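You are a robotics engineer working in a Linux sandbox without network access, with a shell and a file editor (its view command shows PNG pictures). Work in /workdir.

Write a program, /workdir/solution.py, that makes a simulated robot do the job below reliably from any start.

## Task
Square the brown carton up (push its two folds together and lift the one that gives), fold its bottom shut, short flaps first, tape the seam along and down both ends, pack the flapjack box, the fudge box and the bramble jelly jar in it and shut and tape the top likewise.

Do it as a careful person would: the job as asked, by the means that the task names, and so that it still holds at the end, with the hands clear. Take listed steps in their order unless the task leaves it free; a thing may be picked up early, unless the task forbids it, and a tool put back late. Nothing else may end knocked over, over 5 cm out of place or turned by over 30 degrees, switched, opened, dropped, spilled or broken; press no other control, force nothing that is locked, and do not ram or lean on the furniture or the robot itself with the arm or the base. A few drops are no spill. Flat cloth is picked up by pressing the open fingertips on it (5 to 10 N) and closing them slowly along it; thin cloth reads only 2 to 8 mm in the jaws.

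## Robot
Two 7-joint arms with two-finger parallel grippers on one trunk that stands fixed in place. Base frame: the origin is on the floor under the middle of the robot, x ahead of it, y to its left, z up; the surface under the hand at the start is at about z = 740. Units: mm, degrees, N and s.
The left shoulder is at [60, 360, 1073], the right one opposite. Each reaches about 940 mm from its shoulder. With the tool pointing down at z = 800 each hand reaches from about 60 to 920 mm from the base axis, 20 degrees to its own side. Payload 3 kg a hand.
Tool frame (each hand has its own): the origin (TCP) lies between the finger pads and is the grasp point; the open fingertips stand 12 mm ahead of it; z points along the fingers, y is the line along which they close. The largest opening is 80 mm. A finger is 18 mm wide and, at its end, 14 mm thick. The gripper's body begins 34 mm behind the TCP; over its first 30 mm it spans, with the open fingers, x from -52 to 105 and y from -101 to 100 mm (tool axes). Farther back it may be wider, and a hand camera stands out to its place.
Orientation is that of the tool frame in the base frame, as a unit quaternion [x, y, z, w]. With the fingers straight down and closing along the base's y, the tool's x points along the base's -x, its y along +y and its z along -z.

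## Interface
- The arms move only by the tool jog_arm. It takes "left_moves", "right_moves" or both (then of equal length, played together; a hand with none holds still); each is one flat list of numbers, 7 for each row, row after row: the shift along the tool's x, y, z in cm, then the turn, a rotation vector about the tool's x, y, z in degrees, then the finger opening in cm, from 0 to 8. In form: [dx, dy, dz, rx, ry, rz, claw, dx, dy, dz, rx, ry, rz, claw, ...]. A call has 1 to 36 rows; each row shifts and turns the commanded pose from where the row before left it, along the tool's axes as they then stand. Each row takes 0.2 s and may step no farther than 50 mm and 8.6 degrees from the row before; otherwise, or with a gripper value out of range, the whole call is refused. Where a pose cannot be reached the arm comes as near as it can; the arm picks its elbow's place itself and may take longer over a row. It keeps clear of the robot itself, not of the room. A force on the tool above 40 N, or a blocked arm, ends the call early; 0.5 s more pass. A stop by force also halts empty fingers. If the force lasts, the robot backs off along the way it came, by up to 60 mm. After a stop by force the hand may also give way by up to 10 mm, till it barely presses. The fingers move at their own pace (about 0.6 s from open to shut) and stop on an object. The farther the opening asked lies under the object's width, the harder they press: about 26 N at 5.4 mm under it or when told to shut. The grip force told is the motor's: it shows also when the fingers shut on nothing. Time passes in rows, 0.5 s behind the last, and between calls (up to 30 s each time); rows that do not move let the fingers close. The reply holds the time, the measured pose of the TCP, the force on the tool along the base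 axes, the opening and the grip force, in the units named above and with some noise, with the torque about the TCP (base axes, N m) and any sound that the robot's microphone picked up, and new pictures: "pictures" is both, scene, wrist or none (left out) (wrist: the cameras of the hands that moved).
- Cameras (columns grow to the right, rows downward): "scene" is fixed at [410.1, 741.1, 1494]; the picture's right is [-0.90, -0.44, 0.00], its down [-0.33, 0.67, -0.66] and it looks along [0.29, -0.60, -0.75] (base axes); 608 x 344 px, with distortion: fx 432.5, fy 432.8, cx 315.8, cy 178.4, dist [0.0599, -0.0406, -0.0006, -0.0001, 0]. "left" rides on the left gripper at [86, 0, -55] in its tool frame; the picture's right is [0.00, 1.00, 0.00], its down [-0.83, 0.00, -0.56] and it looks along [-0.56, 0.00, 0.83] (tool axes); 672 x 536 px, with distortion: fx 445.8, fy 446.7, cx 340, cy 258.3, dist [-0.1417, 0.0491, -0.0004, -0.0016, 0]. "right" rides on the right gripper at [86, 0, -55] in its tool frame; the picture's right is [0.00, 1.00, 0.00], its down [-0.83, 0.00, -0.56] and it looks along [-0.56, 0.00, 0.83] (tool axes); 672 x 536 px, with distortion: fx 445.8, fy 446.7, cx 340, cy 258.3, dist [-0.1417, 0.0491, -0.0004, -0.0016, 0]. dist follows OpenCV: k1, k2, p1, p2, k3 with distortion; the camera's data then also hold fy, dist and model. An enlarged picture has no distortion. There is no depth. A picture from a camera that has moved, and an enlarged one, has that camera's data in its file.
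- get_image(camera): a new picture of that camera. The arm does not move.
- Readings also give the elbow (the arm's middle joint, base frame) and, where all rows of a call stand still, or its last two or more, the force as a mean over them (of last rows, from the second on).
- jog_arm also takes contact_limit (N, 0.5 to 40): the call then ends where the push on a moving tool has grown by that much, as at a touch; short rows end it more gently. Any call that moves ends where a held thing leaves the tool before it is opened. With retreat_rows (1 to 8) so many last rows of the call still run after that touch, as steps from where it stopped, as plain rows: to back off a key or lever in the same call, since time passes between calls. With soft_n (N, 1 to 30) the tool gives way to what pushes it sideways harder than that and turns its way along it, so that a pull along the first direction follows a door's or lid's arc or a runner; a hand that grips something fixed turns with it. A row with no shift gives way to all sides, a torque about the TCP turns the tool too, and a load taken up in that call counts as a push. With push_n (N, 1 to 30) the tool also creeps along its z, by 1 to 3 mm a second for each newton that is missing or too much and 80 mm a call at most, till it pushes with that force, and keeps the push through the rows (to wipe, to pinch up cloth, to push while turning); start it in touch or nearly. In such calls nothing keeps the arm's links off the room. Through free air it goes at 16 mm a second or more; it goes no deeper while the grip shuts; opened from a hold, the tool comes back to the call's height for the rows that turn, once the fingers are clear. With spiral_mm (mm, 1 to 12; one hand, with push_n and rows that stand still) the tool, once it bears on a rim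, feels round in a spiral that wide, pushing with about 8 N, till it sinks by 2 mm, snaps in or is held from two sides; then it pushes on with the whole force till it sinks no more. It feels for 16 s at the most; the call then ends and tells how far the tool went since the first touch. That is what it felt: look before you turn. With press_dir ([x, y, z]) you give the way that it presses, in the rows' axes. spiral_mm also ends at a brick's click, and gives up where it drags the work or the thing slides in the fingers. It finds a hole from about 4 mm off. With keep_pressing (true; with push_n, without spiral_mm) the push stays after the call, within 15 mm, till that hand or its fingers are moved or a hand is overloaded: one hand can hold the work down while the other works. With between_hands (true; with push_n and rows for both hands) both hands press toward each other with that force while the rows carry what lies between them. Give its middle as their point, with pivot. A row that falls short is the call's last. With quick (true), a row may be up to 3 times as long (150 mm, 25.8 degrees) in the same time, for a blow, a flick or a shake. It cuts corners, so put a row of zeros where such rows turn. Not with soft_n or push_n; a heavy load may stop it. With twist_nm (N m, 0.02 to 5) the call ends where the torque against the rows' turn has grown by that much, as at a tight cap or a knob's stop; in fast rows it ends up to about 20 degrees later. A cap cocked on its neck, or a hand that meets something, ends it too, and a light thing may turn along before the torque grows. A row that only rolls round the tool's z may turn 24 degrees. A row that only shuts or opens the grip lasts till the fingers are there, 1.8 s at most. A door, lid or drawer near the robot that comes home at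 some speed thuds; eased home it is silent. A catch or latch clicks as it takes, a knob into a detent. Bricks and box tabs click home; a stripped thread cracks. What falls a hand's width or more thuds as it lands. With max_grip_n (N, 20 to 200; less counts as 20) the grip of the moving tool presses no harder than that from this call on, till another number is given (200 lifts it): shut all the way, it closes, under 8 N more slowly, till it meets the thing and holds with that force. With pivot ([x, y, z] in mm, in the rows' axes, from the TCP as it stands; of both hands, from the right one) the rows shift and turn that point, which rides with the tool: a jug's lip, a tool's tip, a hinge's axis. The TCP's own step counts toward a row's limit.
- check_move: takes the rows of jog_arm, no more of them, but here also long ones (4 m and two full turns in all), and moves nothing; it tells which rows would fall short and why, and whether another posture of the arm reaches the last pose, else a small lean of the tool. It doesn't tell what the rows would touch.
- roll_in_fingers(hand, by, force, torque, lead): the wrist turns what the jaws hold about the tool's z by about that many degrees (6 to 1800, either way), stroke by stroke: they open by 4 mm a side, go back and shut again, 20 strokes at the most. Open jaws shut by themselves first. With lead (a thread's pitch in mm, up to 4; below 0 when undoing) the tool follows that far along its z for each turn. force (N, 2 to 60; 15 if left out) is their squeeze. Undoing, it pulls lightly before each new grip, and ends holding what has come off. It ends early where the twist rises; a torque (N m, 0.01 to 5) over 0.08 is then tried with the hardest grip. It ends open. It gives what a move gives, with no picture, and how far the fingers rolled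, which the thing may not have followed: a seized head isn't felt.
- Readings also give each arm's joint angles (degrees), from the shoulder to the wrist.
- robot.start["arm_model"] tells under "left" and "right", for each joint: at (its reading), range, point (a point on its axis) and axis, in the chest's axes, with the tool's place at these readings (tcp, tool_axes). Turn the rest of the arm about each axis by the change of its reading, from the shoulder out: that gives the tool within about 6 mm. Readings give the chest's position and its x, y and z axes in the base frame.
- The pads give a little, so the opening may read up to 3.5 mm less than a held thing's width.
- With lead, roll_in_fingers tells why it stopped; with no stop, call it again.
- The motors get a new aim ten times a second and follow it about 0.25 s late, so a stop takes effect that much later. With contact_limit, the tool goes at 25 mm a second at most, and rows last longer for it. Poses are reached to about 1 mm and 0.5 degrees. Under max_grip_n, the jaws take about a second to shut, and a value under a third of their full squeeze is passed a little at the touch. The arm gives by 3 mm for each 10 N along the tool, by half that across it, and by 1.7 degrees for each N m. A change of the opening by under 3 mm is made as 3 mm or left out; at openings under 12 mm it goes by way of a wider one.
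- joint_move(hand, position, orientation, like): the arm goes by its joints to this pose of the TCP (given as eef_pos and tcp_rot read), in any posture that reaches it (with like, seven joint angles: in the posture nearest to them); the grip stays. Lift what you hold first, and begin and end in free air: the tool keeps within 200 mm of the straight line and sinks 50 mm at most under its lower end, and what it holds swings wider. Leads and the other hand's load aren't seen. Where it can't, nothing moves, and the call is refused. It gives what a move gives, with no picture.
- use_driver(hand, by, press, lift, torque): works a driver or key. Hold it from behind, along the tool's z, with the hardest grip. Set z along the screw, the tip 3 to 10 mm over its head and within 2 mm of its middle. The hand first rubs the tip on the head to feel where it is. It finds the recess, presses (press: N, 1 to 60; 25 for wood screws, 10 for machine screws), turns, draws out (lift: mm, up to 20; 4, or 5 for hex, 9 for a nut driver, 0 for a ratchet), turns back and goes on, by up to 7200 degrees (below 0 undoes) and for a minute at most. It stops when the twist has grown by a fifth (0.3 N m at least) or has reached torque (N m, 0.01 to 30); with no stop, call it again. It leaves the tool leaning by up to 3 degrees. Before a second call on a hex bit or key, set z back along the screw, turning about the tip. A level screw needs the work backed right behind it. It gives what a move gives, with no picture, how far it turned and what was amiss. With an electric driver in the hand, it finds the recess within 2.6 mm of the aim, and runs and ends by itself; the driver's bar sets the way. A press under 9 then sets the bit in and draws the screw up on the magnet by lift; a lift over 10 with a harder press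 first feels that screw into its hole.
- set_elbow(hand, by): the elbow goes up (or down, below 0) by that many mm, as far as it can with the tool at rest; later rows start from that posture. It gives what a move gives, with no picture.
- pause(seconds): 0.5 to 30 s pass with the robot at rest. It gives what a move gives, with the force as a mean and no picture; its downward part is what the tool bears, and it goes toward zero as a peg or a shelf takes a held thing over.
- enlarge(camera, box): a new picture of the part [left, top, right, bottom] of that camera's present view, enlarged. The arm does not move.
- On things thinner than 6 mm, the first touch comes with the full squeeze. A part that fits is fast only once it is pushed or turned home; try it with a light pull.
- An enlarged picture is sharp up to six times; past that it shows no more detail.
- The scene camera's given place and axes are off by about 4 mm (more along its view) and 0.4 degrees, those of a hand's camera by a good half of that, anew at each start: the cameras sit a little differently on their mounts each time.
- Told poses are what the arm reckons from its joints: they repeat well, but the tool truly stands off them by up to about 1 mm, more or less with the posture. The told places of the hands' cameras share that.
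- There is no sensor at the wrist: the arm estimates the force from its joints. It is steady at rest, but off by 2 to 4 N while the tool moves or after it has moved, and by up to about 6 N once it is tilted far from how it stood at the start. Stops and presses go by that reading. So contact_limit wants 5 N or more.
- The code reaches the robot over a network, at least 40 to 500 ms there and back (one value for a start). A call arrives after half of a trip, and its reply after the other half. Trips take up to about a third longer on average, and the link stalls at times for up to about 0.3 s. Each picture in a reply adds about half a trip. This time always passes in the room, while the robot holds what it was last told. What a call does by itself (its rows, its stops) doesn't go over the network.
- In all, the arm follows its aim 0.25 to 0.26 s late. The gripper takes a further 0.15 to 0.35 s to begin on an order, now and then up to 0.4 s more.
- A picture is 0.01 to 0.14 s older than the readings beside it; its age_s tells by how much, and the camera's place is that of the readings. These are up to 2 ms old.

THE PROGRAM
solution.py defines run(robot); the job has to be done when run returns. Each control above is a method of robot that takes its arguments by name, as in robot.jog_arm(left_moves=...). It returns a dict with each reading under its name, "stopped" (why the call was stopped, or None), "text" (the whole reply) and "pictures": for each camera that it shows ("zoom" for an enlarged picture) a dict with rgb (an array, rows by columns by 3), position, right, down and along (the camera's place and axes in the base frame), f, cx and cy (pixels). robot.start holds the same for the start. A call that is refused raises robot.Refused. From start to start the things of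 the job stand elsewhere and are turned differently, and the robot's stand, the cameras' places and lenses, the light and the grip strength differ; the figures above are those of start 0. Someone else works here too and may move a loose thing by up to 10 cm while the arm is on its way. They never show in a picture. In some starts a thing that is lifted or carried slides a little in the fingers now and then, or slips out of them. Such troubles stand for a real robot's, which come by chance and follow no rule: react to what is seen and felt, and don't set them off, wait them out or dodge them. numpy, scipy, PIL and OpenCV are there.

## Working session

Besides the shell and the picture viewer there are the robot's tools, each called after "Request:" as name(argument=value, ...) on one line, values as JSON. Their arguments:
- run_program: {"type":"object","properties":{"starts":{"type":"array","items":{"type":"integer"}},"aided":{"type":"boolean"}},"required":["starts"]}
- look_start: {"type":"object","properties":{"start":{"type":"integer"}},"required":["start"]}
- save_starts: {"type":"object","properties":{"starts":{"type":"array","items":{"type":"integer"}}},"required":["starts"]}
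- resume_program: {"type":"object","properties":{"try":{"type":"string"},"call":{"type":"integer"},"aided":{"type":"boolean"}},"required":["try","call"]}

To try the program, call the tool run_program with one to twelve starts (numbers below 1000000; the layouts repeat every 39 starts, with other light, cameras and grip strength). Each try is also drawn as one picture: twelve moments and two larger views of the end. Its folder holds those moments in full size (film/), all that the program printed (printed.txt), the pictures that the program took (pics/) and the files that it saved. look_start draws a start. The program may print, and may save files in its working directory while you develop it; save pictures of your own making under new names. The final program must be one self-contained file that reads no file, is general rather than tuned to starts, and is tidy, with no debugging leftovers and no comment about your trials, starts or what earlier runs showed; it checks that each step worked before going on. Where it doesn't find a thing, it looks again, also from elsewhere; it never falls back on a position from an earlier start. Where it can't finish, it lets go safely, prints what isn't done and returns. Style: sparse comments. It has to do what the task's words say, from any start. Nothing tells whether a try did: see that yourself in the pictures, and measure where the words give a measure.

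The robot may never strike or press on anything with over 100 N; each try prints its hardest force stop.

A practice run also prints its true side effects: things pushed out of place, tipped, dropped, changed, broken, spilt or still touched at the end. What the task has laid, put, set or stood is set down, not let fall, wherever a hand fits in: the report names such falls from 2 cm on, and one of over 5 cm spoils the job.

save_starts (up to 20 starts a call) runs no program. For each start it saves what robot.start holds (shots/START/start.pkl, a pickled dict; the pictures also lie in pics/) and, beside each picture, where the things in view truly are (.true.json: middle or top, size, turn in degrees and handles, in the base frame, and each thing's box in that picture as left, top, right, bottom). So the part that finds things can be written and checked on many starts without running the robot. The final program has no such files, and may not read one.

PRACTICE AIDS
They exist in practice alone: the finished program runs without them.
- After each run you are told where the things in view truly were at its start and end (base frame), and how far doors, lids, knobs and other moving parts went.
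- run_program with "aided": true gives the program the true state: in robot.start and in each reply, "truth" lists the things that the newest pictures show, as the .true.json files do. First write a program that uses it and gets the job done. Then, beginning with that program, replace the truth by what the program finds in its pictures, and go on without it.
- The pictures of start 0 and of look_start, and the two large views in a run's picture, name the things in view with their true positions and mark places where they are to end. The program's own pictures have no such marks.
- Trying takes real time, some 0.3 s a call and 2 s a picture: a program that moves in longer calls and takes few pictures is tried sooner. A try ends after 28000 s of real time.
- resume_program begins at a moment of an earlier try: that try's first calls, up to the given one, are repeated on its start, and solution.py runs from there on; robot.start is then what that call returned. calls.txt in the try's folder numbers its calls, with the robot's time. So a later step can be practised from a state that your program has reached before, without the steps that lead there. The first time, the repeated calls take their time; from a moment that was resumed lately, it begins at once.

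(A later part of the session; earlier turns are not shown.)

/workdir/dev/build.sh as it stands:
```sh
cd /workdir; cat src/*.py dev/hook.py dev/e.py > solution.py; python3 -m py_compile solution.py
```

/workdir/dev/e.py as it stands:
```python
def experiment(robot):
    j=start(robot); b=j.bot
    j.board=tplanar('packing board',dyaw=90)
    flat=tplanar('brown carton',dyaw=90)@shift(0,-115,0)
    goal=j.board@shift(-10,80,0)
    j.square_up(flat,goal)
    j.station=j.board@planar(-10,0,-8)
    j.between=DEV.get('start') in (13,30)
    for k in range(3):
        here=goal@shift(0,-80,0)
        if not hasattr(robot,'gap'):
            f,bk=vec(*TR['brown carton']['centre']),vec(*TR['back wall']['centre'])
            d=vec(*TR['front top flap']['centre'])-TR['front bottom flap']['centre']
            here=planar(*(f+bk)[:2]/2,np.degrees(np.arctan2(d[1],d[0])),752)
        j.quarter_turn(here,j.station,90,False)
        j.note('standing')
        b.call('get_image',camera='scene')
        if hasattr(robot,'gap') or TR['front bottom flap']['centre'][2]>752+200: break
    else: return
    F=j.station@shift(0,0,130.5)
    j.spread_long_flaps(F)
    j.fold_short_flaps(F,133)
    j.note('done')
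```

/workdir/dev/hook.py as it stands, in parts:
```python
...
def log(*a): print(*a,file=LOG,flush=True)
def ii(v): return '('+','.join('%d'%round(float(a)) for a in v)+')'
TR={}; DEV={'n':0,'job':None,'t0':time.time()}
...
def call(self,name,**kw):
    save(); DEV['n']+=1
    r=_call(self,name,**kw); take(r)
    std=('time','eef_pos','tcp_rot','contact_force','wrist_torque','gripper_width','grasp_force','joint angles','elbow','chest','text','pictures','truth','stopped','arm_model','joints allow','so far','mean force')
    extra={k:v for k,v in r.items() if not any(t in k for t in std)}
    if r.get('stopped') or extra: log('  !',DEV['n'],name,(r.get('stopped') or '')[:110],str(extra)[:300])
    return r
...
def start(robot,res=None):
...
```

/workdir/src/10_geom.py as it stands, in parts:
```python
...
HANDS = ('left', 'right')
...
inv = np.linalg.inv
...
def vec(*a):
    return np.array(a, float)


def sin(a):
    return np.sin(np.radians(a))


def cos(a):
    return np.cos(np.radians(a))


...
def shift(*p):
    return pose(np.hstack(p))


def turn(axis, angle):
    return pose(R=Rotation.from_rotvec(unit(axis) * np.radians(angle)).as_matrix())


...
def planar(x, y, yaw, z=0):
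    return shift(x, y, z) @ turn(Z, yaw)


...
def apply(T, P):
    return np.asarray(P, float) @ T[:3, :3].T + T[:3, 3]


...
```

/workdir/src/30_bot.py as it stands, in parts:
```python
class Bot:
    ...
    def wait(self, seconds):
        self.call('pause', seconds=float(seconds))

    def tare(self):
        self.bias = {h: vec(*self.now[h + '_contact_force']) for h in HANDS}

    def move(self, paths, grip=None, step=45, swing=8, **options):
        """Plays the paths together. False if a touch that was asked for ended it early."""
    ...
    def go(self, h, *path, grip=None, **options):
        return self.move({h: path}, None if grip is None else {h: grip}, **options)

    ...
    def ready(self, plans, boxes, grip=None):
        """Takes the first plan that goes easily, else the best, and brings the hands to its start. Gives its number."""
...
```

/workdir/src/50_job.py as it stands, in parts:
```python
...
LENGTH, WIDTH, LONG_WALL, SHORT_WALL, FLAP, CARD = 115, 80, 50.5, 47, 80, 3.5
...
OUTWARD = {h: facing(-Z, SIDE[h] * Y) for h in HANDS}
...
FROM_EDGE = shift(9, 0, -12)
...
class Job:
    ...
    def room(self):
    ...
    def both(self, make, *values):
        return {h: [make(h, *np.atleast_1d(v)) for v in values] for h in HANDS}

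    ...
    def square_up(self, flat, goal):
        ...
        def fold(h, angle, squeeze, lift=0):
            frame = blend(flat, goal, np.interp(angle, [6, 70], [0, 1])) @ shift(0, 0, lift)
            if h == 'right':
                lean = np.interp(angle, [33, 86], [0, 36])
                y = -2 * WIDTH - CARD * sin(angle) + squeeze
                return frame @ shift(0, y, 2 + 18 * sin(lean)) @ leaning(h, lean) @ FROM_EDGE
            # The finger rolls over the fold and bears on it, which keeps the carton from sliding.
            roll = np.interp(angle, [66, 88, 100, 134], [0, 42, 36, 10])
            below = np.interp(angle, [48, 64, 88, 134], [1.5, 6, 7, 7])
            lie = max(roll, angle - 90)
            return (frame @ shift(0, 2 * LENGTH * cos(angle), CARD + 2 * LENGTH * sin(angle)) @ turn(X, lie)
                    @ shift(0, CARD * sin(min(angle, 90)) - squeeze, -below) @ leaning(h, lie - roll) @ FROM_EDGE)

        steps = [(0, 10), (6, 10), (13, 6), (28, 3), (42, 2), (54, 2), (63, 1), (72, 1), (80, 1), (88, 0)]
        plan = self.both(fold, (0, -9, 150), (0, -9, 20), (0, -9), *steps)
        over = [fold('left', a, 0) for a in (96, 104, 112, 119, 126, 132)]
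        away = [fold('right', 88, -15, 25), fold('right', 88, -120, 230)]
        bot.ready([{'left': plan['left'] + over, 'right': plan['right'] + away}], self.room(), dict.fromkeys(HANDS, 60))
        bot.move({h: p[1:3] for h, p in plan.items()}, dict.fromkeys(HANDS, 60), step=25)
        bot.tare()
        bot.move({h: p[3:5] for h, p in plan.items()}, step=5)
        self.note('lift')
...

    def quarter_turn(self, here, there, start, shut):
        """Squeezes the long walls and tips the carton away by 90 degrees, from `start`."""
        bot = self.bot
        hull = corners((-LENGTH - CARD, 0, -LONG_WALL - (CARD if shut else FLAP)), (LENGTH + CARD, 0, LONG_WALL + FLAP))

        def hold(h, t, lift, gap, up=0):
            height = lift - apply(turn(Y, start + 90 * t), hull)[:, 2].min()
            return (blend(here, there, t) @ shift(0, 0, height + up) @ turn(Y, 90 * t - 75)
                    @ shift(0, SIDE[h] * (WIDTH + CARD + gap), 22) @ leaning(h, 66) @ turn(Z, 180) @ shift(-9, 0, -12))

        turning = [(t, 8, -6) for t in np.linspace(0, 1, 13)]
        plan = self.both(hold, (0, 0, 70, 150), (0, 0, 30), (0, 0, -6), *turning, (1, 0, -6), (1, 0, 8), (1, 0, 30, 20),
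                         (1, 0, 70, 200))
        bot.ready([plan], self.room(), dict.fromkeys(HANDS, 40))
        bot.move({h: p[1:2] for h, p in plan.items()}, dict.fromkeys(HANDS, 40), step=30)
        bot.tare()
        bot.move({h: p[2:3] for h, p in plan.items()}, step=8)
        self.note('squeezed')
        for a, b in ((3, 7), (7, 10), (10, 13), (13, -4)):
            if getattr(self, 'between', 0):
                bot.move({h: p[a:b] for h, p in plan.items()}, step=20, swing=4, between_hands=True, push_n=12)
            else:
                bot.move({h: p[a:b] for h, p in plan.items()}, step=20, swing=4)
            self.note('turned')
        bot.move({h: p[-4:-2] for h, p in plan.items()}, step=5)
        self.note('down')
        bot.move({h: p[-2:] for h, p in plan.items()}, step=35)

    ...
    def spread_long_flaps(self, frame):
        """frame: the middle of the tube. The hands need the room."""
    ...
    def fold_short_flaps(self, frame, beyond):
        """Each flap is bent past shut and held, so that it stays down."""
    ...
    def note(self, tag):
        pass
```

```bash
cd /workdir
python3 - <<'EOF'
s=open('src/50_job.py').read()
a=s.index("            # The finger rolls over"); b=s.index("    def quarter_turn")
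s=s[:a]+'''            # The near finger pushes the fold; the far one steps on to the upper wall and takes over.
            tilt = np.interp(angle, [54, 68, 78, 86, 110], [0, 15, 15, 7.5, 0])
            depth = np.interp(angle, [54, 64, 78, 86, 110, 132], [5, 9, 9, 12, 3, 2])
            yaw = np.interp(angle, [68, 78], [0, -20])
            y, z = 2 * LENGTH * cos(angle) + CARD * sin(min(angle, 90)), 2 * CARD + 2 * LENGTH * sin(angle)
            return (frame @ shift(0, y - squeeze, z - depth) @ turn(Z, yaw) @ shift(-30, 0, 0) @ turn(Y, -tilt)
                    @ OUTWARD[h] @ shift(0, 30, 0) @ FROM_EDGE @ shift(0, 0, 0)) if 0 else (
                frame @ shift(-30, y - squeeze, z - depth) @ turn(Z, yaw) @ turn(Y, -tilt) @ OUTWARD[h] @ shift(9, 30, -12))

        steps = [(0, 10), (6, 10), (13, 6), (28, 3), (42, 2), (54, 2), (61, 1), (68, 1), (73, 1), (78, 1), (86, 0)]
        plan = self.both(fold, (0, -9, 150), (0, -9, 20), (0, -9), *steps)
        over = [fold('left', a, 0) for a in (93, 101, 110, 118, 125, 132)]
        away = [fold('right', 86, -15, 10), fold('right', 86, -120, 230)]
        bot.ready([{'left': plan['left'] + over, 'right': plan['right'] + away}], self.room(), dict.fromkeys(HANDS, 60))
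        bot.move({h: p[1:3] for h, p in plan.items()}, dict.fromkeys(HANDS, 60), step=25)
        bot.tare()
        bot.move({h: p[3:5] for h, p in plan.items()}, step=5)
        self.note('lift')
        bot.move({h: p[5:-1] for h, p in plan.items()}, step=12, swing=4)
        self.note('swung')
        bot.move({h: p[-1:] for h, p in plan.items()}, step=12, swing=4)
        self.note('open')
        bot.go('right', *away, step=30)
        self.note('alone')
        for k in (0, 3):
            bot.go('left', *over[k:k + 3], step=12)
            self.note('over')
        bot.wait(14)
        bot.go('left', *over[-2::-1], fold('left', 90, -2, 12), fold('left', 88, -30, 30), fold('left', 88, -130, 60), step=20)
        self.note('rest')

'''+s[b:]
import re
a=s.index("            return (frame @ shift(0, y - squeeze"); b=s.index("        steps = [(0, 10)")
s=s[:a]+'''            return frame @ shift(-30, y - squeeze, z - depth) @ turn(Z, yaw) @ turn(Y, -tilt) @ OUTWARD[h] @ shift(9, 30, -12)

'''+s[b:]
open('src/50_job.py','w').write(s)
s=open('dev/e.py').read()
s=s.replace("    j.station=","    if not hasattr(robot,'gap') and abs(TR['left wall']['now']-90)>12: return\n    j.station=")
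open('dev/e.py','w').write(s)
EOF
sh dev/build.sh; for n in 30 1 11 13; do echo == $n; python3 dev/dry.py $n | grep -v '^[0-9]' | cut -c1-150 | head -3; done
```

```text
== 30
    ready 0 [0.52] [None, array([ 57.,  27., -41., 114.,  24.,  47., -87.])]
    ready 0 [0.31] [None, array([ 25.,   8., -18., 135., 113.,  69., -41.])]
    ready 0 [1.0] [array([ -6.,  14.,  30., 104.,  12.,  59., -81.]), array([ 32.,  11.,  -5., 107.,  20.,  53., -66.])]
== 1
    ready 0 [0.66] [None, array([ 56.,  23., -40., 118.,  21.,  45., -87.])]
    ready 0 [0.31] [None, array([ 17.,   6., -12., 137., 111.,  70., -42.])]
    ready 0 [1.0] [array([ -4.,  13.,  29., 105.,  13.,  59., -80.]), array([ 27.,   8.,  -0., 112.,  19.,  52., -67.])]
== 11
    ready 0 [0.71] [None, array([ 52.,  22., -37., 118.,  19.,  45., -86.])]
    ready 0 [0.31] [None, array([ 17.,   6., -13., 137., 110.,  70., -41.])]
    ready 0 [1.0] [array([ -4.,  14.,  30., 105.,  12.,  58., -79.]), array([ 20.,   8.,   6., 112.,  18.,  52., -66.])]
== 13
    ready 0 [0.64] [None, array([ 52.,  35., -37., 101.,  25.,  53., -86.])]
    ready 0 [0.31] [None, array([ 26.,  15., -17., 125., 115.,  68., -38.])]
    ready 0 [1.0] [array([ -2.,  20.,  23.,  95.,  11.,  63., -84.]), array([ 30.,  20.,  -4.,  94.,  19.,  57., -64.])]
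```

Request:
run_program(starts=[1,11,13,30], aided=true)

```text
start 1: the program ran to its end; ended at 141 s after 45 calls; force stops 0; side effects: none; picture: runs/024_start1/film.png
truly, at the start (base frame, mm): brown carton middle [620.0, 108.0, 754.0], turned -90.0 degrees; flapjack box middle [620.0, 368.0, 772.0], turned 131.0 degrees; brown carton inside top [576.0, 107.0, 835.0], turned -90.0 degrees; fudge box middle [513.0, 354.0, 770.0], turned -106.0 degrees; bramble jelly jar middle [755.0, 349.0, 783.0], turned -71.0 degrees; brown carton back bottom flap middle [530.0, -53.0, 763.0], turned to 0.0 degrees (shut 90.0, open 0.0); brown carton back wall middle [622.0, -52.0, 763.0], turned to 178.0 degrees (shut 90.0, open 0.0); brown carton front bottom flap middle [529.0, 107.0, 754.0], turned to 0.0 degrees (shut 90.0, open 0.0); packing board middle [621.0, 8.0, 746.0], turned -90.0 degrees; brown carton left bottom flap middle [533.0, 142.0, 760.0], turned to 0.0 degrees (shut 90.0, open 0.0); brown carton back top flap middle [713.0, -51.0, 763.0], turned to 0.0 degrees (shut 90.0, open 0.0); brown carton left wall middle [620.0, 143.0, 760.0], turned to 2.0 degrees (shut 90.0, open 0.0); blue tape gun middle [627.0, -295.0, 781.0], turned 5.0 degrees; brown carton front top flap middle [712.0, 108.0, 754.0], turned to 0.0 degrees (shut 90.0, open 0.0); brown carton left top flap middle [708.0, 144.0, 760.0], turned to 0.0 degrees (shut 90.0, open 0.0); fruit bowl middle [350.0, 789.0, 817.0], turned 180.0 degrees
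truly, at the end (base frame, mm): brown carton middle [596.0, 55.0, 754.0], turned -64.0 degrees; flapjack box middle [620.0, 368.0, 772.0], turned 131.0 degrees; fudge box middle [513.0, 354.0, 770.0], turned -106.0 degrees; bramble jelly jar middle [755.0, 349.0, 783.0], turned -71.0 degrees; brown carton back top flap middle [714.0, 19.0, 894.0], turned to 0.5 degrees (shut 90.0, open 0.0); brown carton back bottom flap middle [549.0, -60.0, 893.0], turned to 1.5 degrees (shut 90.0, open 0.0); brown carton back wall middle [632.0, -20.0, 894.0], turned to 121.5 degrees (shut 90.0, open 0.0); brown carton left bottom flap middle [485.0, 84.0, 824.0], turned to 1.5 degrees (shut 90.0, open 0.0); brown carton left wall middle [564.0, 122.0, 825.0], turned to 58.5 degrees (shut 90.0, open 0.0); brown carton left top flap middle [643.0, 160.0, 825.0], turned to 0.2 degrees (shut 90.0, open 0.0); brown carton front bottom flap middle [513.0, 15.0, 754.0], turned to 0.7 degrees (shut 90.0, open 0.0); packing board middle [621.0, 8.0, 746.0], turned -90.0 degrees; brown carton front top flap middle [678.0, 94.0, 755.0], turned to 1.1 degrees (shut 90.0, open 0.0); blue tape gun middle [628.0, -296.0, 781.0], turned 5.0 degrees
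truly, parts that move: brown carton back bottom flap turns from 90 (shut) to 0 (open) degrees: 0 at the start, -0.9 to 1.5 on the way, 1.5 at the end; brown carton back wall turns from 90 (shut) to 0 (open) degrees: 178 at the start, 47.2 to 178 on the way, 121.5 at the end; brown carton front bottom flap turns from 90 (shut) to 0 (open) degrees: 0 at the start, 0 to 0.7 on the way, 0.7 at the end; brown carton left bottom flap turns from 90 (shut) to 0 (open) degrees: 0 at the start, 0 to 2.1 on the way, 1.5 at the end; brown carton back top flap turns from 90 (shut) to 0 (open) degrees: 0 at the start, 0 to 0.5 on the way, 0.5 at the end; brown carton left wall turns from 90 (shut) to 0 (open) degrees: 2 at the start, 2 to 132.8 on the way, 58.5 at the end; brown carton front top flap turns from 90 (shut) to 0 (open) degrees: 0 at the start, 0 to 1.2 on the way, 1.1 at the end; brown carton left top flap turns from 90 (shut) to 0 (open) degrees: 0 at the start, 0 to 0.2 on the way, 0.2 at the end

start 11: the program ran to its end; ended at 139 s after 45 calls; force stops 0; side effects: none; picture: runs/024_start11/film.png
truly, at the start (base frame, mm): brown carton middle [622.0, 102.0, 754.0], turned -90.0 degrees; flapjack box middle [533.0, 375.0, 772.0], turned 178.0 degrees; brown carton inside top [577.0, 101.0, 835.0], turned -90.0 degrees; fudge box middle [526.0, 273.0, 770.0], turned 31.0 degrees; bramble jelly jar middle [686.0, 319.0, 783.0], turned -177.0 degrees; brown carton back wall middle [622.0, -58.0, 763.0], turned to 178.0 degrees (shut 90.0, open 0.0); brown carton back top flap middle [713.0, -58.0, 763.0], turned to 0.0 degrees (shut 90.0, open 0.0); brown carton back bottom flap middle [531.0, -58.0, 763.0], turned to 0.0 degrees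 (shut 90.0, open 0.0); blue tape gun middle [626.0, -301.0, 781.0], turned 5.0 degrees; packing board middle [622.0, 2.0, 746.0], turned -90.0 degrees; fruit bowl middle [350.0, 789.0, 817.0], turned 180.0 degrees; brown carton front top flap middle [713.0, 102.0, 754.0], turned to 0.0 degrees (shut 90.0, open 0.0); brown carton front bottom flap middle [531.0, 101.0, 754.0], turned to 0.0 degrees (shut 90.0, open 0.0); brown carton left wall middle [622.0, 137.0, 760.0], turned to 2.0 degrees (shut 90.0, open 0.0); brown carton left bottom flap middle [534.0, 137.0, 760.0], turned to 0.0 degrees (shut 90.0, open 0.0); brown carton left top flap middle [709.0, 137.0, 760.0], turned to 0.0 degrees (shut 90.0, open 0.0)
truly, at the end (base frame, mm): brown carton middle [329.0, -17.0, 203.0], turned -95.0 degrees; flapjack box middle [533.0, 376.0, 772.0], turned 178.0 degrees; fudge box middle [526.0, 274.0, 770.0], turned 31.0 degrees; bramble jelly jar middle [686.0, 319.0, 783.0], turned -177.0 degrees; packing board middle [622.0, 2.0, 746.0], turned -90.0 degrees; blue tape gun middle [627.0, -303.0, 781.0], turned 5.0 degrees; carton leaflet middle [968.0, 202.0, 873.0], turned -88.0 degrees
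truly, parts that move: brown carton back wall turns from 90 (shut) to 0 (open) degrees: 178 at the start, 46.6 to 178 on the way, 101.5 at the end; brown carton back top flap turns from 90 (shut) to 0 (open) degrees: 0 at the start, 0 to 4.6 on the way, 1.4 at the end; brown carton back bottom flap turns from 90 (shut) to 0 (open) degrees: 0 at the start, -0.8 to 2 on the way, -0.8 at the end; brown carton front top flap turns from 90 (shut) to 0 (open) degrees: 0 at the start, 0 to 1.2 on the way, 1.2 at the end; brown carton front bottom flap turns from 90 (shut) to 0 (open) degrees: 0 at the start, 0 to 1.1 on the way, 1.1 at the end; brown carton left wall turns from 90 (shut) to 0 (open) degrees: 2 at the start, 2 to 133.4 on the way, 78.5 at the end; brown carton left bottom flap turns from 90 (shut) to 0 (open) degrees: 0 at the start, 0 to 1.8 on the way, 0.1 at the end; brown carton left top flap turns from 90 (shut) to 0 (open) degrees: 0 at the start, 0 to 1 on the way, 1 at the end

start 13: the program ran to its end; ended at 104 s after 34 calls; force stops 1, the hardest at 47 N; side effects: treat box left bottom is still touched; picture: runs/024_start13/film.png
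truly, at the start (base frame, mm): brown carton middle [679.0, 151.0, 754.0], turned -90.0 degrees; flapjack box middle [609.0, 433.0, 772.0], turned 30.0 degrees; brown carton inside top [634.0, 151.0, 835.0], turned -90.0 degrees; fudge box middle [561.0, 316.0, 770.0], turned -77.0 degrees; bramble jelly jar middle [809.0, 404.0, 783.0], turned 106.0 degrees; brown carton back bottom flap middle [588.0, -10.0, 763.0], turned to 0.0 degrees (shut 90.0, open 0.0); brown carton right bottom flap middle [593.0, -45.0, 757.0], turned to -0.0 degrees (shut 90.0, open 0.0); brown carton back wall middle [680.0, -9.0, 763.0], turned to 178.0 degrees (shut 90.0, open 0.0); packing board middle [679.0, 51.0, 746.0], turned -90.0 degrees; brown carton front bottom flap middle [587.0, 150.0, 754.0], turned to 0.0 degrees (shut 90.0, open 0.0); brown carton left bottom flap middle [591.0, 185.0, 760.0], turned to 0.0 degrees (shut 90.0, open 0.0); brown carton back top flap middle [771.0, -8.0, 763.0], turned to 0.0 degrees (shut 90.0, open 0.0); brown carton left wall middle [678.0, 186.0, 760.0], turned to 2.0 degrees (shut 90.0, open 0.0); brown carton front top flap middle [770.0, 151.0, 754.0], turned to 0.0 degrees (shut 90.0, open 0.0); brown carton left top flap middle [766.0, 187.0, 760.0], turned to 0.0 degrees (shut 90.0, open 0.0); blue tape gun middle [685.0, -252.0, 781.0], turned 5.0 degrees
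truly, at the end (base frame, mm): brown carton middle [596.0, 144.0, 870.0], turned -90.0 degrees; flapjack box middle [609.0, 433.0, 772.0], turned 30.0 degrees; brown carton inside top [552.0, 62.0, 877.0], turned -90.0 degrees; fudge box middle [561.0, 316.0, 770.0], turned -77.0 degrees; bramble jelly jar middle [809.0, 404.0, 783.0], turned 106.0 degrees; brown carton left bottom flap middle [520.0, 72.0, 958.0], turned to 44.1 degrees (shut 90.0, open 0.0); brown carton left wall middle [596.0, 72.0, 986.0], turned to 84.7 degrees (shut 90.0, open 0.0); brown carton left top flap middle [684.0, 73.0, 986.0], turned to 1.1 degrees (shut 90.0, open 0.0); brown carton front bottom flap middle [504.0, 144.0, 870.0], turned to -2.0 degrees (shut 90.0, open 0.0); brown carton back bottom flap middle [506.0, -21.0, 870.0], turned to -0.0 degrees (shut 90.0, open 0.0); brown carton back top flap middle [688.0, -19.0, 870.0], turned to 1.2 degrees (shut 90.0, open 0.0); brown carton back wall middle [597.0, -20.0, 870.0], turned to 95.3 degrees (shut 90.0, open 0.0); brown carton front top flap middle [686.0, 135.0, 871.0], turned to 12.6 degrees (shut 90.0, open 0.0); brown carton right bottom flap middle [509.0, 50.0, 755.0], turned to 1.1 degrees (shut 90.0, open 0.0); brown carton right top flap middle [684.0, 52.0, 755.0], turned to 1.2 degrees (shut 90.0, open 0.0); packing board middle [679.0, 51.0, 746.0], turned -90.0 degrees
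truly, parts that move: brown carton back bottom flap turns from 90 (shut) to 0 (open) degrees: 0 at the start, 0 to 0 on the way, -0 at the end; brown carton right bottom flap turns from 90 (shut) to 0 (open) degrees: -0 at the start, -0 to 1.1 on the way, 1.1 at the end; brown carton back wall turns from 90 (shut) to 0 (open) degrees: 178 at the start, 47.2 to 178 on the way, 95.3 at the end; brown carton front bottom flap turns from 90 (shut) to 0 (open) degrees: 0 at the start, -3.5 to 0 on the way, -2 at the end; brown carton left bottom flap turns from 90 (shut) to 0 (open) degrees: 0 at the start, 0 to 56.3 on the way, 44.1 at the end; brown carton back top flap turns from 90 (shut) to 0 (open) degrees: 0 at the start, 0 to 11.3 on the way, 1.2 at the end; brown carton left wall turns from 90 (shut) to 0 (open) degrees: 2 at the start, 2 to 132.8 on the way, 84.7 at the end; brown carton front top flap turns from 90 (shut) to 0 (open) degrees: 0 at the start, 0 to 31.2 on the way, 12.6 at the end

start 30: the program ran to its end; ended at 105 s after 34 calls; force stops 1, the hardest at 46 N; side effects: treat box left bottom is still touched; treat box left top is still touched; picture: runs/024_start30/film.png
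truly, at the start (base frame, mm): brown carton middle [632.0, 126.0, 754.0], turned -90.0 degrees; flapjack box middle [642.0, 387.0, 772.0], turned 146.0 degrees; brown carton inside top [587.0, 126.0, 835.0], turned -90.0 degrees; fudge box middle [484.0, 296.0, 770.0], turned 45.0 degrees; bramble jelly jar middle [773.0, 326.0, 783.0], turned 125.0 degrees; brown carton back wall middle [632.0, -34.0, 763.0], turned to 178.0 degrees (shut 90.0, open 0.0); brown carton back bottom flap middle [541.0, -34.0, 763.0], turned to 0.0 degrees (shut 90.0, open 0.0); brown carton back top flap middle [723.0, -34.0, 763.0], turned to 0.0 degrees (shut 90.0, open 0.0); packing board middle [632.0, 26.0, 746.0], turned -90.0 degrees; brown carton front bottom flap middle [541.0, 126.0, 754.0], turned to 0.0 degrees (shut 90.0, open 0.0); brown carton left wall middle [632.0, 161.0, 760.0], turned to 2.0 degrees (shut 90.0, open 0.0); brown carton front top flap middle [723.0, 126.0, 754.0], turned to 0.0 degrees (shut 90.0, open 0.0); brown carton left bottom flap middle [545.0, 161.0, 760.0], turned to 0.0 degrees (shut 90.0, open 0.0); brown carton left top flap middle [719.0, 161.0, 760.0], turned to 0.0 degrees (shut 90.0, open 0.0); blue tape gun middle [636.0, -277.0, 781.0], turned 5.0 degrees; apple middle [398.0, 754.0, 827.0], turned -160.0 degrees
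truly, at the end (base frame, mm): brown carton middle [620.0, 109.0, 868.0], turned -92.0 degrees; flapjack box middle [642.0, 387.0, 772.0], turned 146.0 degrees; fudge box middle [484.0, 296.0, 770.0], turned 45.0 degrees; bramble jelly jar middle [773.0, 326.0, 783.0], turned 125.0 degrees; brown carton left top flap middle [694.0, 47.0, 955.0], turned to 43.1 degrees (shut 90.0, open 0.0); brown carton left bottom flap middle [537.0, 53.0, 961.0], turned to 33.0 degrees (shut 90.0, open 0.0); brown carton left wall middle [618.0, 50.0, 983.0], turned to 78.5 degrees (shut 90.0, open 0.0); brown carton front bottom flap middle [530.0, 116.0, 867.0], turned to -4.9 degrees (shut 90.0, open 0.0); brown carton back top flap middle [705.0, -58.0, 869.0], turned to 0.9 degrees (shut 90.0, open 0.0); brown carton back bottom flap middle [523.0, -51.0, 869.0], turned to -0.0 degrees (shut 90.0, open 0.0); brown carton front top flap middle [712.0, 111.0, 867.0], turned to -8.1 degrees (shut 90.0, open 0.0); brown carton back wall middle [614.0, -55.0, 869.0], turned to 101.5 degrees (shut 90.0, open 0.0); packing board middle [632.0, 26.0, 746.0], turned -90.0 degrees; blue tape gun middle [638.0, -279.0, 781.0], turned 5.0 degrees; carton leaflet middle [960.0, 225.0, 873.0], turned -91.0 degrees
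truly, parts that move: brown carton back wall turns from 90 (shut) to 0 (open) degrees: 178 at the start, 46.7 to 178 on the way, 101.5 at the end; brown carton back bottom flap turns from 90 (shut) to 0 (open) degrees: 0 at the start, 0 to 0 on the way, -0 at the end; brown carton back top flap turns from 90 (shut) to 0 (open) degrees: 0 at the start, 0 to 0.9 on the way, 0.9 at the end; brown carton front bottom flap turns from 90 (shut) to 0 (open) degrees: 0 at the start, -5 to 0 on the way, -4.9 at the end; brown carton left wall turns from 90 (shut) to 0 (open) degrees: 2 at the start, 2 to 133.3 on the way, 78.5 at the end; brown carton front top flap turns from 90 (shut) to 0 (open) degrees: 0 at the start, -8.2 to 0.8 on the way, -8.1 at the end; brown carton left bottom flap turns from 90 (shut) to 0 (open) degrees: 0 at the start, 0 to 33 on the way, 33 at the end; brown carton left top flap turns from 90 (shut) to 0 (open) degrees: 0 at the start, 0 to 43.2 on the way, 43.1 at the end
```

```bash
cd /workdir; for D in runs/024*; do echo == $D; cut -c1-170 $D/log.txt | grep -v '^  File\|^    [a-z~^]\|get_image' ; done
```

```text
== runs/024_start1
4 12s lift l e(1,9,-1) F(2,19,0) r e(0,-10,-2) F(-1,-21,2) | br(0,100,13) ba(1,-61,21) -90.0 6 lw=7
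5 18s swung l e(1,0,4) F(1,4,8) r e(1,-1,0) F(2,-7,1) | br(-7,104,114) ba(-7,-58,131) -90.0 76 lw=81
6 19s open l e(1,0,7) F(2,2,12) r e(0,1,0) F(2,-2,0) | br(-7,89,117) ba(-7,-74,135) -90.0 83 lw=89
7 22s alone l e(1,1,6) F(3,2,11) r e(-1,0,0) F(4,0,1) | br(-8,85,117) ba(-7,-79,118) -90.0 81 lw=81
8 24s over l e(0,-2,7) F(2,-1,13) r e(0,0,-1) F(1,0,2) | br(-7,35,115) ba(-7,-128,114) 90.0 106 lw=106
9 27s over l e(-1,0,0) F(2,0,1) r e(0,1,-1) F(1,-1,2) | br(-9,11,90) ba(-7,-152,86) 90.0 134 lw=133
11 46s rest l e(-1,0,0) F(1,-2,0) r e(0,0,-1) F(3,0,1) | br(-10,99,118) ba(-7,-65,119) -89.0 88 lw=88
15 58s squeezed l e(0,7,0) F(1,10,-1) r e(1,-6,1) F(1,-9,2) | br(-9,83,118) ba(-3,-81,119) 92.0 91 lw=90
16 60s turned l e(1,7,-1) F(2,11,-3) r e(1,-6,-1) F(0,-9,0) | br(-7,83,166) ba(-7,-81,164) 177.0 91 lw=91
17 62s turned l e(1,7,-1) F(3,10,-3) r e(1,-6,0) F(0,-10,1) | br(-49,83,120) ba(-64,-80,120) -126.0 88 lw=88
18 64s turned l e(1,7,-1) F(2,10,-1) r e(1,-5,1) F(0,-10,2) | br(-46,83,118) ba(-64,-79,119) -96.0 87 lw=87
19 65s turned l e(0,1,0) F(3,2,-3) r e(0,-1,1) F(0,-2,2) | br(-48,78,150) ba(-62,-81,117) -95.0 78 lw=66
20 67s down l e(-1,1,0) F(3,0,-2) r e(0,0,0) F(1,1,2) | br(-50,73,113) ba(-61,-90,115) -94.0 74 lw=74
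21 69s standing l e(0,2,0) F(3,0,-2) r e(0,0,0) F(1,-1,1) | br(-50,73,113) ba(-61,-90,115) -94.0 74 lw=74
26 82s spread l e(0,0,0) F(-1,-1,1) r e(0,0,0) F(-1,2,-1) | br(-50,73,113) ba(-61,-90,115) -94.0 74 lw=74 rw=74
27 84s spread l e(0,0,0) F(1,0,2) r e(0,-1,0) F(0,0,0) | br(-50,73,113) ba(-61,-90,115) -94.0 74 lw=74 rw=74
29 90s rest l e(0,0,1) F(-1,0,0) r e(0,0,0) F(0,0,0) | br(-50,73,113) ba(-61,-90,115) -94.0 74 lw=74 rw=74
33 101s short l e(0,0,0) F(-1,0,2) r e(-1,0,1) F(1,0,0) | br(-44,69,112) ba(-52,-95,113) -93.0 71 lbf=2 lw=71 rw=71
34 102s short l e(0,0,0) F(-1,1,0) r e(0,0,0) F(1,0,2) | br(-30,45,93) ba(-5,-116,95) -81.0 52 lbf=2 lw=52 rw=52
35 104s short l e(0,0,0) F(-1,1,1) r e(-1,0,1) F(0,2,2) | br(-32,45,80) ba(5,-113,89) -77.0 42 lbf=2 lw=45 rw=45
36 105s short l e(0,0,0) F(0,1,-1) r e(0,0,1) F(-2,2,0) | br(-33,60,2) ba(2,-27,135) -68.0 0 ftf=1 lbf=1 lw=54 rw=54
37 107s held l e(1,0,0) F(0,1,-1) r e(0,0,0) F(-1,2,0) | br(-33,60,2) ba(2,-27,135) -68.0 0 ftf=1 lbf=1 lw=54 rw=54
38 109s rest l e(0,-1,0) F(-1,0,-2) r e(-1,0,1) F(0,1,0) | br(-29,43,2) ba(1,-16,151) -63.0 0 ftf=1 lbf=1 lw=66 rw=66
40 119s held l e(0,0,0) F(-1,0,-1) r e(-1,0,0) F(0,1,1) | br(-26,46,2) ba(11,-29,142) -64.0 0 bbf=2 ftf=1 lbf=2 lw=58 rw=58
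41 121s rest l e(0,0,-1) F(-1,0,-2) r e(-1,0,1) F(0,0,2) | br(-25,47,2) ba(11,-28,142) -64.0 0 bbf=2 ftf=1 lbf=2 lw=58 rw=58
43 138s held l e(0,0,0) F(-1,-2,1) r e(0,0,0) F(-1,1,0) | br(-25,47,2) ba(11,-28,142) -64.0 0 bbf=2 ftf=1 lbf=2 lw=58 rw=58
44 139s rest l e(1,0,0) F(-1,0,-1) r e(0,0,0) F(0,0,-1) | br(-25,47,2) ba(11,-28,142) -64.0 0 bbf=2 ftf=1 lbf=2 lw=58 rw=58
45 141s done l e(0,0,0) F(-1,-1,-2) r e(0,0,1) F(1,0,0) | br(-25,47,2) ba(11,-28,142) -64.0 0 bbf=2 ftf=1 lbf=2 lw=58 rw=58
end call 45 real 167 s
== runs/024_start11
4 12s lift l e(0,9,-1) F(2,19,-1) r e(0,-9,-2) F(-1,-19,0) | br(1,99,13) ba(1,-61,21) -90.0 6 lw=7
5 17s swung l e(0,0,4) F(0,6,10) r e(1,-1,0) F(1,-1,-2) | br(-9,104,114) ba(-9,-59,131) -90.0 75 lw=81
6 19s open l e(0,0,7) F(0,4,14) r e(0,0,0) F(0,0,-1) | br(-9,89,117) ba(-9,-74,134) -90.0 83 lw=89
7 21s alone l e(0,0,7) F(0,3,16) r e(0,0,0) F(1,1,0) | br(-9,88,117) ba(-9,-75,118) -90.0 83 lw=83
8 24s over l e(0,-3,5) F(1,0,12) r e(0,0,0) F(-2,3,0) | br(-9,39,113) ba(-9,-124,113) 90.0 108 lw=108
9 26s over l e(-1,0,-2) F(0,0,2) r e(0,0,0) F(0,2,-1) | br(-10,10,88) ba(-9,-153,86) 90.0 133 lw=133
11 45s rest l e(-1,0,-1) F(2,-1,-1) r e(0,0,0) F(-1,2,0) | br(-11,91,118) ba(-10,-73,119) -90.0 89 lw=90
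15 56s squeezed l e(0,6,-1) F(0,11,1) r e(1,-6,0) F(0,-12,2) | br(-10,83,118) ba(-7,-81,119) 90.0 90 lw=90
16 59s turned l e(0,5,-1) F(0,9,-2) r e(1,-6,0) F(1,-12,0) | br(-6,82,168) ba(-10,-82,166) 178.0 91 lw=90
17 61s turned l e(0,1,-1) F(0,1,-3) r e(0,0,0) F(0,-2,1) | br(-48,73,152) ba(-78,-83,117) -101.0 78 lw=65
18 62s turned l e(-1,0,-1) F(-2,0,0) r e(0,-1,0) F(0,-2,0) | br(-58,71,146) ba(-80,-88,116) -98.0 76 lw=64
19 64s turned l e(-1,1,0) F(-1,0,0) r e(0,-1,1) F(-1,-3,2) | br(-69,75,141) ba(-81,-86,114) -94.0 73 btf=1 lw=63
20 66s down l e(-1,0,0) F(-2,-2,-1) r e(0,0,1) F(1,-1,2) | br(-71,70,111) ba(-80,-93,112) -93.0 70 btf=1 lw=70
21 68s standing l e(0,0,0) F(0,-2,0) r e(1,-1,1) F(0,-3,-1) | br(-71,70,111) ba(-80,-93,112) -93.0 70 btf=1 lw=70
26 81s spread l e(0,0,0) F(-1,-4,1) r e(0,0,0) F(1,0,1) | br(-71,70,111) ba(-80,-93,112) -93.0 70 btf=1 lw=70
27 82s spread l e(0,0,1) F(-1,-1,3) r e(0,0,0) F(1,1,-1) | br(-71,70,111) ba(-80,-93,112) -93.0 70 btf=1 lw=70
29 88s rest l e(0,1,0) F(-1,-3,0) r e(0,0,1) F(3,1,0) | br(-71,70,111) ba(-80,-93,112) -93.0 70 btf=1 lw=70
33 99s short l e(0,0,0) F(0,2,0) r e(-1,0,1) F(1,1,-1) | br(-66,69,111) ba(-76,-94,112) -94.0 70 btf=1 lbf=2 lw=70
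34 101s short l e(-1,0,0) F(1,2,1) r e(-1,0,1) F(1,-2,0) | br(-48,37,92) ba(-54,-125,94) -92.0 51 btf=1 lbf=2 lw=51
35 102s short l e(0,0,1) F(0,-1,1) r e(-1,0,0) F(2,1,0) | br(-48,35,82) ba(-48,-127,87) -90.0 44 btf=1 lbf=2 lw=45
36 103s short l e(0,0,0) F(0,0,-2) r e(0,0,0) F(3,-1,-1) | br(-48,37,2) ba(-29,-41,144) -76.0 0 btf=1 lw=60
37 106s held l e(0,0,0) F(0,1,-1) r e(0,0,0) F(1,-2,-1) | br(-48,37,2) ba(-29,-41,144) -76.0 0 btf=1 lw=60
38 107s rest l e(0,0,0) F(1,0,-2) r e(0,-1,0) F(2,0,-2) | br(-57,13,16) ba(-24,-15,174) -67.0 7 btf=1 ftf=1 lw=76
40 117s held l e(0,-2,4) F(2,-3,10) r e(-1,0,1) F(2,0,-1) | br(-34,20,2) ba(-21,-26,159) -72.0 1 bbf=1 btf=2 fbf=1 ftf=1 lw=72
41 118s rest l e(-1,0,0) F(0,1,-2) r e(0,0,0) F(2,-1,-1) | br(-49,10,15) ba(-20,-11,175) -67.0 6 btf=2 fbf=1 ftf=1 lw=79
43 135s held l e(2,-2,7) F(6,-3,18) r e(-1,0,2) F(0,0,4) | br(-32,15,2) ba(-20,-17,162) -68.0 0 bbf=2 btf=4 fbf=1 ftf=1 lw=78
44 137s rest l e(0,1,0) F(2,-1,-2) r e(0,0,0) F(2,0,-1) | br(-52,12,15) ba(-22,-10,175) -66.0 7 btf=1 fbf=1 ftf=1 lw=78
45 139s done l e(0,-1,-1) F(0,1,-1) r e(0,0,0) F(2,-1,-1) | br(-280,-22,-413) ba(-22,-10,175) -87.0 95 btf=1 fbf=1 ftf=1 lw=78
end call 45 real 192 s
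== runs/024_start13
4 12s lift l e(1,9,-1) F(3,19,-2) r e(1,-9,-1) F(0,-17,0) | br(0,100,13) ba(1,-61,22) -90.0 6 lw=8
5 18s swung l e(0,1,4) F(1,6,10) r e(0,-1,0) F(2,-3,-3) | br(-9,104,114) ba(-9,-58,131) -89.0 75 lw=81
6 19s open l e(0,0,7) F(1,6,11) r e(0,1,0) F(1,-1,-4) | br(-10,89,117) ba(-9,-74,134) -88.0 83 lw=89
7 22s alone l e(0,0,7) F(2,5,11) r e(0,1,-1) F(2,0,-1) | br(-9,88,117) ba(-9,-76,118) -89.0 83 lw=83
8 25s over l e(0,-2,5) F(3,0,10) r e(0,1,0) F(1,0,-2) | br(-9,40,114) ba(-9,-124,113) 90.0 108 lw=108
9 27s over l e(-1,0,0) F(0,3,1) r e(0,0,0) F(2,0,-2) | br(-10,9,90) ba(-10,-153,86) 90.0 133 lw=133
11 47s rest l e(-1,0,0) F(2,0,0) r e(0,0,-1) F(2,-1,-2) | br(-11,94,118) ba(-10,-70,119) -90.0 88 lw=88
15 58s squeezed l e(0,6,0) F(0,10,2) r e(1,-6,0) F(-1,-13,1) | br(-10,82,118) ba(-8,-81,119) 91.0 90 lw=90
16 60s turned l e(1,7,-1) F(-1,10,1) r e(1,-6,-1) F(0,-12,-2) | br(-7,82,167) ba(-11,-81,166) 178.0 90 lw=90
17 62s turned l e(0,0,0) F(-1,3,-1) r e(1,0,0) F(-1,-4,0) | br(-158,78,123) ba(-146,-85,126) -8.0 88 btf=4 ftf=7 lw=89 rbf=1
18 64s turned l e(0,-9,0) F(-1,6,0) r e(2,10,1) F(-1,-6,-1) | br(-148,85,125) ba(-143,-78,131) -23.0 85 btf=10 ftf=17 lw=87 rbf=1
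19 66s turned l e(-1,-18,0) F(2,6,1) r e(3,19,0) F(1,-6,0) | br(-137,100,119) ba(-145,-63,123) -72.0 84 btf=11 ftf=31 lw=85 rbf=1
20 68s down l e(-3,-21,0) F(2,0,-1) r e(2,21,1) F(0,-1,-1) | br(-147,96,118) ba(-150,-68,119) -91.0 86 btf=4 ftf=19 lw=86 rbf=1
21 70s standing l e(-2,-21,1) F(-1,-1,-1) r e(3,21,0) F(2,0,0) | br(-144,94,118) ba(-149,-69,118) -92.0 85 btf=1 ftf=13 lw=86 rbf=1
26 84s spread l e(0,0,0) F(1,-3,1) r e(0,0,0) F(0,1,-1) | br(-144,94,118) ba(-149,-70,118) -92.0 86 btf=1 ftf=13 ltf=1 lw=86 rbf=1
27 86s spread l e(0,0,0) F(0,-2,2) r e(0,-1,0) F(-1,0,0) | br(-144,94,118) ba(-149,-70,118) -92.0 86 btf=1 ftf=13 ltf=1 lw=86 rbf=1
29 92s rest l e(0,0,0) F(1,-2,-1) r e(0,0,-1) F(2,-1,-2) | br(-144,94,118) ba(-149,-70,118) -92.0 86 btf=1 ftf=13 ltf=1 lw=86 rbf=1
33 103s short l e(0,0,0) F(-1,1,0) r e(-4,3,11) F(-6,2,13) | br(-105,89,118) ba(-110,-74,118) -92.0 85 btf=1 fbf=-4 ftf=13 lbf=56 ltf=1 lw=85 rbf=1
  ! 34 jog_arm stopped in row 3 (right hand): the force on the tool passed its limit at 47 N (the readings are from after the {}
Traceback (most recent call last):
<run_path>.Trouble: a move was stopped: stopped in row 3 (right hand): the force on the tool passed its limit at 47 N (the readings are from after the stop); the commande

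end call 34 real 131 s
== runs/024_start30
4 12s lift l e(0,9,-1) F(1,18,-2) r e(0,-9,-2) F(-1,-18,0) | br(0,99,14) ba(0,-61,22) -90.0 6 lw=8
5 18s swung l e(1,0,3) F(-1,4,8) r e(1,-1,0) F(-2,-5,-1) | br(-9,104,114) ba(-9,-59,132) -90.0 75 lw=81
6 20s open l e(1,1,7) F(1,4,15) r e(0,0,0) F(-2,-2,0) | br(-9,88,117) ba(-10,-75,135) -90.0 83 lw=89
7 22s alone l e(0,0,7) F(2,3,13) r e(-1,0,0) F(0,2,-2) | br(-9,87,117) ba(-10,-76,118) -90.0 83 lw=83
8 25s over l e(0,-3,5) F(2,-2,11) r e(0,1,0) F(0,2,-1) | br(-9,38,114) ba(-10,-125,113) 90.0 108 lw=108
9 27s over l e(0,0,-1) F(0,0,1) r e(0,1,0) F(0,0,0) | br(-10,9,89) ba(-10,-153,86) 90.0 133 lw=133
11 47s rest l e(-1,0,-2) F(1,-1,-1) r e(0,1,-1) F(0,1,1) | br(-11,94,118) ba(-10,-70,119) -89.0 89 lw=90
15 58s squeezed l e(0,6,-1) F(1,10,0) r e(1,-6,1) F(0,-11,1) | br(-10,82,118) ba(-6,-82,119) 92.0 90 lw=90
16 60s turned l e(1,7,-2) F(0,10,-3) r e(1,-6,-1) F(-1,-11,-2) | br(-7,82,167) ba(-8,-81,165) 177.0 91 lw=90
17 62s turned l e(1,6,-1) F(-1,11,-2) r e(1,-6,0) F(0,-9,-1) | br(-60,84,118) ba(-73,-79,119) -94.0 89 lw=89
18 64s turned l e(1,6,-1) F(0,10,0) r e(1,-6,0) F(-2,-10,0) | br(-56,85,119) ba(-73,-78,119) -96.0 89 lw=88
19 66s turned l e(2,6,-1) F(1,10,-1) r e(1,-6,0) F(-1,-14,-1) | br(-52,86,119) ba(-73,-76,119) -97.0 88 lw=87
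20 68s down l e(-1,0,0) F(-1,-4,0) r e(1,0,1) F(-1,0,-2) | br(-52,86,118) ba(-73,-76,119) -97.0 88 lw=88
21 70s standing l e(-1,0,-1) F(-1,-2,-1) r e(0,0,0) F(1,-1,-1) | br(-52,86,118) ba(-73,-76,119) -97.0 88 lw=88
26 83s spread l e(0,0,0) F(0,-2,-3) r e(0,0,0) F(2,0,-1) | br(-51,93,118) ba(-73,-70,118) -97.0 84 lw=84
27 85s spread l e(0,0,0) F(1,-1,-4) r e(0,0,1) F(0,-1,0) | br(-51,93,118) ba(-73,-70,118) -97.0 84 lw=84
29 91s rest l e(0,0,0) F(0,0,-4) r e(0,0,0) F(1,-2,-4) | br(-51,93,118) ba(-73,-70,118) -97.0 84 lw=84
33 103s short l e(0,0,1) F(-2,0,2) r e(0,0,1) F(4,1,1) | br(-16,86,116) ba(-19,-77,117) -91.0 78 lbf=9 ltf=3 lw=78
  ! 34 jog_arm stopped in row 5 (left hand): the force on the tool passed its limit at 46 N (the readings are from after the  {}
Traceback (most recent call last):
<run_path>.Trouble: a move was stopped: stopped in row 5 (left hand): the force on the tool passed its limit at 46 N (the readings are from after the stop); the commanded

end call 34 real 135 s
```

```bash
cd /workdir
sed -i "s/^TR={};/DRY='tmp\/dry' in os.getcwd()\nTR={};/" dev/hook.py
cat >> dev/hook.py <<'EOF'
def tlying():
    f,bk=vec(*TR['brown carton']['centre']),vec(*TR['back wall']['centre'])
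    d=vec(*TR['front top flap']['centre'])-TR['front bottom flap']['centre']
    return planar(*(f+bk)[:2]/2,np.degrees(np.arctan2(d[1],d[0])),752)
def tflaps(j): log('    ',{k:ii(apply(inv(j.board),v['centre'])) for k,v in TR.items() if 'flap' in k and 'front' in k})
EOF
cat > dev/e.py <<'EOF'
def experiment(robot):
    j=start(robot,('024_start30',21)); b=j.bot
    j.between=False
    for k in range(2):
        b.call('get_image',camera='scene')
        j.quarter_turn(tlying(),j.station,90,False)
        j.note('standing')
        b.call('get_image',camera='scene'); tflaps(j)
        if TR['front bottom flap']['centre'][2]>752+200: break
    else: return
    F=j.station@shift(0,0,130.5)
    j.spread_long_flaps(F)
    j.fold_short_flaps(F,133)
    j.note('done')
EOF
sh dev/build.sh
```

```text
(no output)
```

Request:
resume_program(try="024_start30", call=21, aided=true)

```text
start 30: the program ran to its end; ended at 117 s after 24 calls; force stops 0; side effects: none; picture: runs/025_start30/film.png
truly, at the start (base frame, mm): brown carton middle [632.0, 126.0, 754.0], turned -90.0 degrees; flapjack box middle [642.0, 387.0, 772.0], turned 146.0 degrees; brown carton inside top [587.0, 126.0, 835.0], turned -90.0 degrees; fudge box middle [484.0, 296.0, 770.0], turned 45.0 degrees; bramble jelly jar middle [773.0, 326.0, 783.0], turned 125.0 degrees; brown carton back wall middle [632.0, -34.0, 763.0], turned to 178.0 degrees (shut 90.0, open 0.0); brown carton back bottom flap middle [541.0, -34.0, 763.0], turned to 0.0 degrees (shut 90.0, open 0.0); brown carton back top flap middle [723.0, -34.0, 763.0], turned to 0.0 degrees (shut 90.0, open 0.0); packing board middle [632.0, 26.0, 746.0], turned -90.0 degrees; brown carton front bottom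 flap middle [541.0, 126.0, 754.0], turned to 0.0 degrees (shut 90.0, open 0.0); brown carton left wall middle [632.0, 161.0, 760.0], turned to 2.0 degrees (shut 90.0, open 0.0); brown carton front top flap middle [723.0, 126.0, 754.0], turned to 0.0 degrees (shut 90.0, open 0.0); brown carton left bottom flap middle [545.0, 161.0, 760.0], turned to 0.0 degrees (shut 90.0, open 0.0); brown carton left top flap middle [719.0, 161.0, 760.0], turned to 0.0 degrees (shut 90.0, open 0.0); blue tape gun middle [636.0, -277.0, 781.0], turned 5.0 degrees; apple middle [398.0, 754.0, 827.0], turned -160.0 degrees
truly, at the end (base frame, mm): brown carton middle [545.0, 96.0, 862.0], turned -94.0 degrees; flapjack box middle [642.0, 387.0, 772.0], turned 146.0 degrees; fudge box middle [484.0, 296.0, 770.0], turned 45.0 degrees; bramble jelly jar middle [773.0, 326.0, 783.0], turned 125.0 degrees; brown carton left top flap middle [630.0, 49.0, 972.0], turned to 0.1 degrees (shut 90.0, open 0.0); brown carton left wall middle [542.0, 56.0, 972.0], turned to 68.8 degrees (shut 90.0, open 0.0); brown carton back top flap middle [624.0, -73.0, 863.0], turned to 1.5 degrees (shut 90.0, open 0.0); brown carton back wall middle [533.0, -67.0, 864.0], turned to 111.2 degrees (shut 90.0, open 0.0); brown carton front top flap middle [636.0, 89.0, 862.0], turned to 0.8 degrees (shut 90.0, open 0.0); brown carton left bottom flap middle [455.0, 62.0, 972.0], turned to 0.2 degrees (shut 90.0, open 0.0); brown carton back bottom flap middle [442.0, -60.0, 864.0], turned to -0.0 degrees (shut 90.0, open 0.0); brown carton front bottom flap middle [454.0, 103.0, 862.0], turned to 0.0 degrees (shut 90.0, open 0.0); blue tape gun middle [638.0, -279.0, 781.0], turned 5.0 degrees; brown carton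 right wall middle [536.0, -27.0, 754.0], turned to 68.8 degrees (shut 90.0, open 0.0); packing board middle [632.0, 26.0, 746.0], turned -90.0 degrees; brown carton right bottom flap middle [449.0, -21.0, 755.0], turned to 1.1 degrees (shut 90.0, open 0.0)
truly, parts that move: brown carton back wall turns from 90 (shut) to 0 (open) degrees: 178 at the start, 46.7 to 178 on the way, 111.2 at the end; brown carton back bottom flap turns from 90 (shut) to 0 (open) degrees: 0 at the start, 0 to 0 on the way, -0 at the end; brown carton back top flap turns from 90 (shut) to 0 (open) degrees: 0 at the start, 0 to 2.4 on the way, 1.5 at the end; brown carton front bottom flap turns from 90 (shut) to 0 (open) degrees: 0 at the start, 0 to 0 on the way, 0 at the end; brown carton left wall turns from 90 (shut) to 0 (open) degrees: 2 at the start, 2 to 133.3 on the way, 68.8 at the end; brown carton front top flap turns from 90 (shut) to 0 (open) degrees: 0 at the start, 0 to 0.8 on the way, 0.8 at the end; brown carton left bottom flap turns from 90 (shut) to 0 (open) degrees: 0 at the start, 0 to 0.2 on the way, 0.2 at the end; brown carton left top flap turns from 90 (shut) to 0 (open) degrees: 0 at the start, 0 to 0.1 on the way, 0.1 at the end
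```

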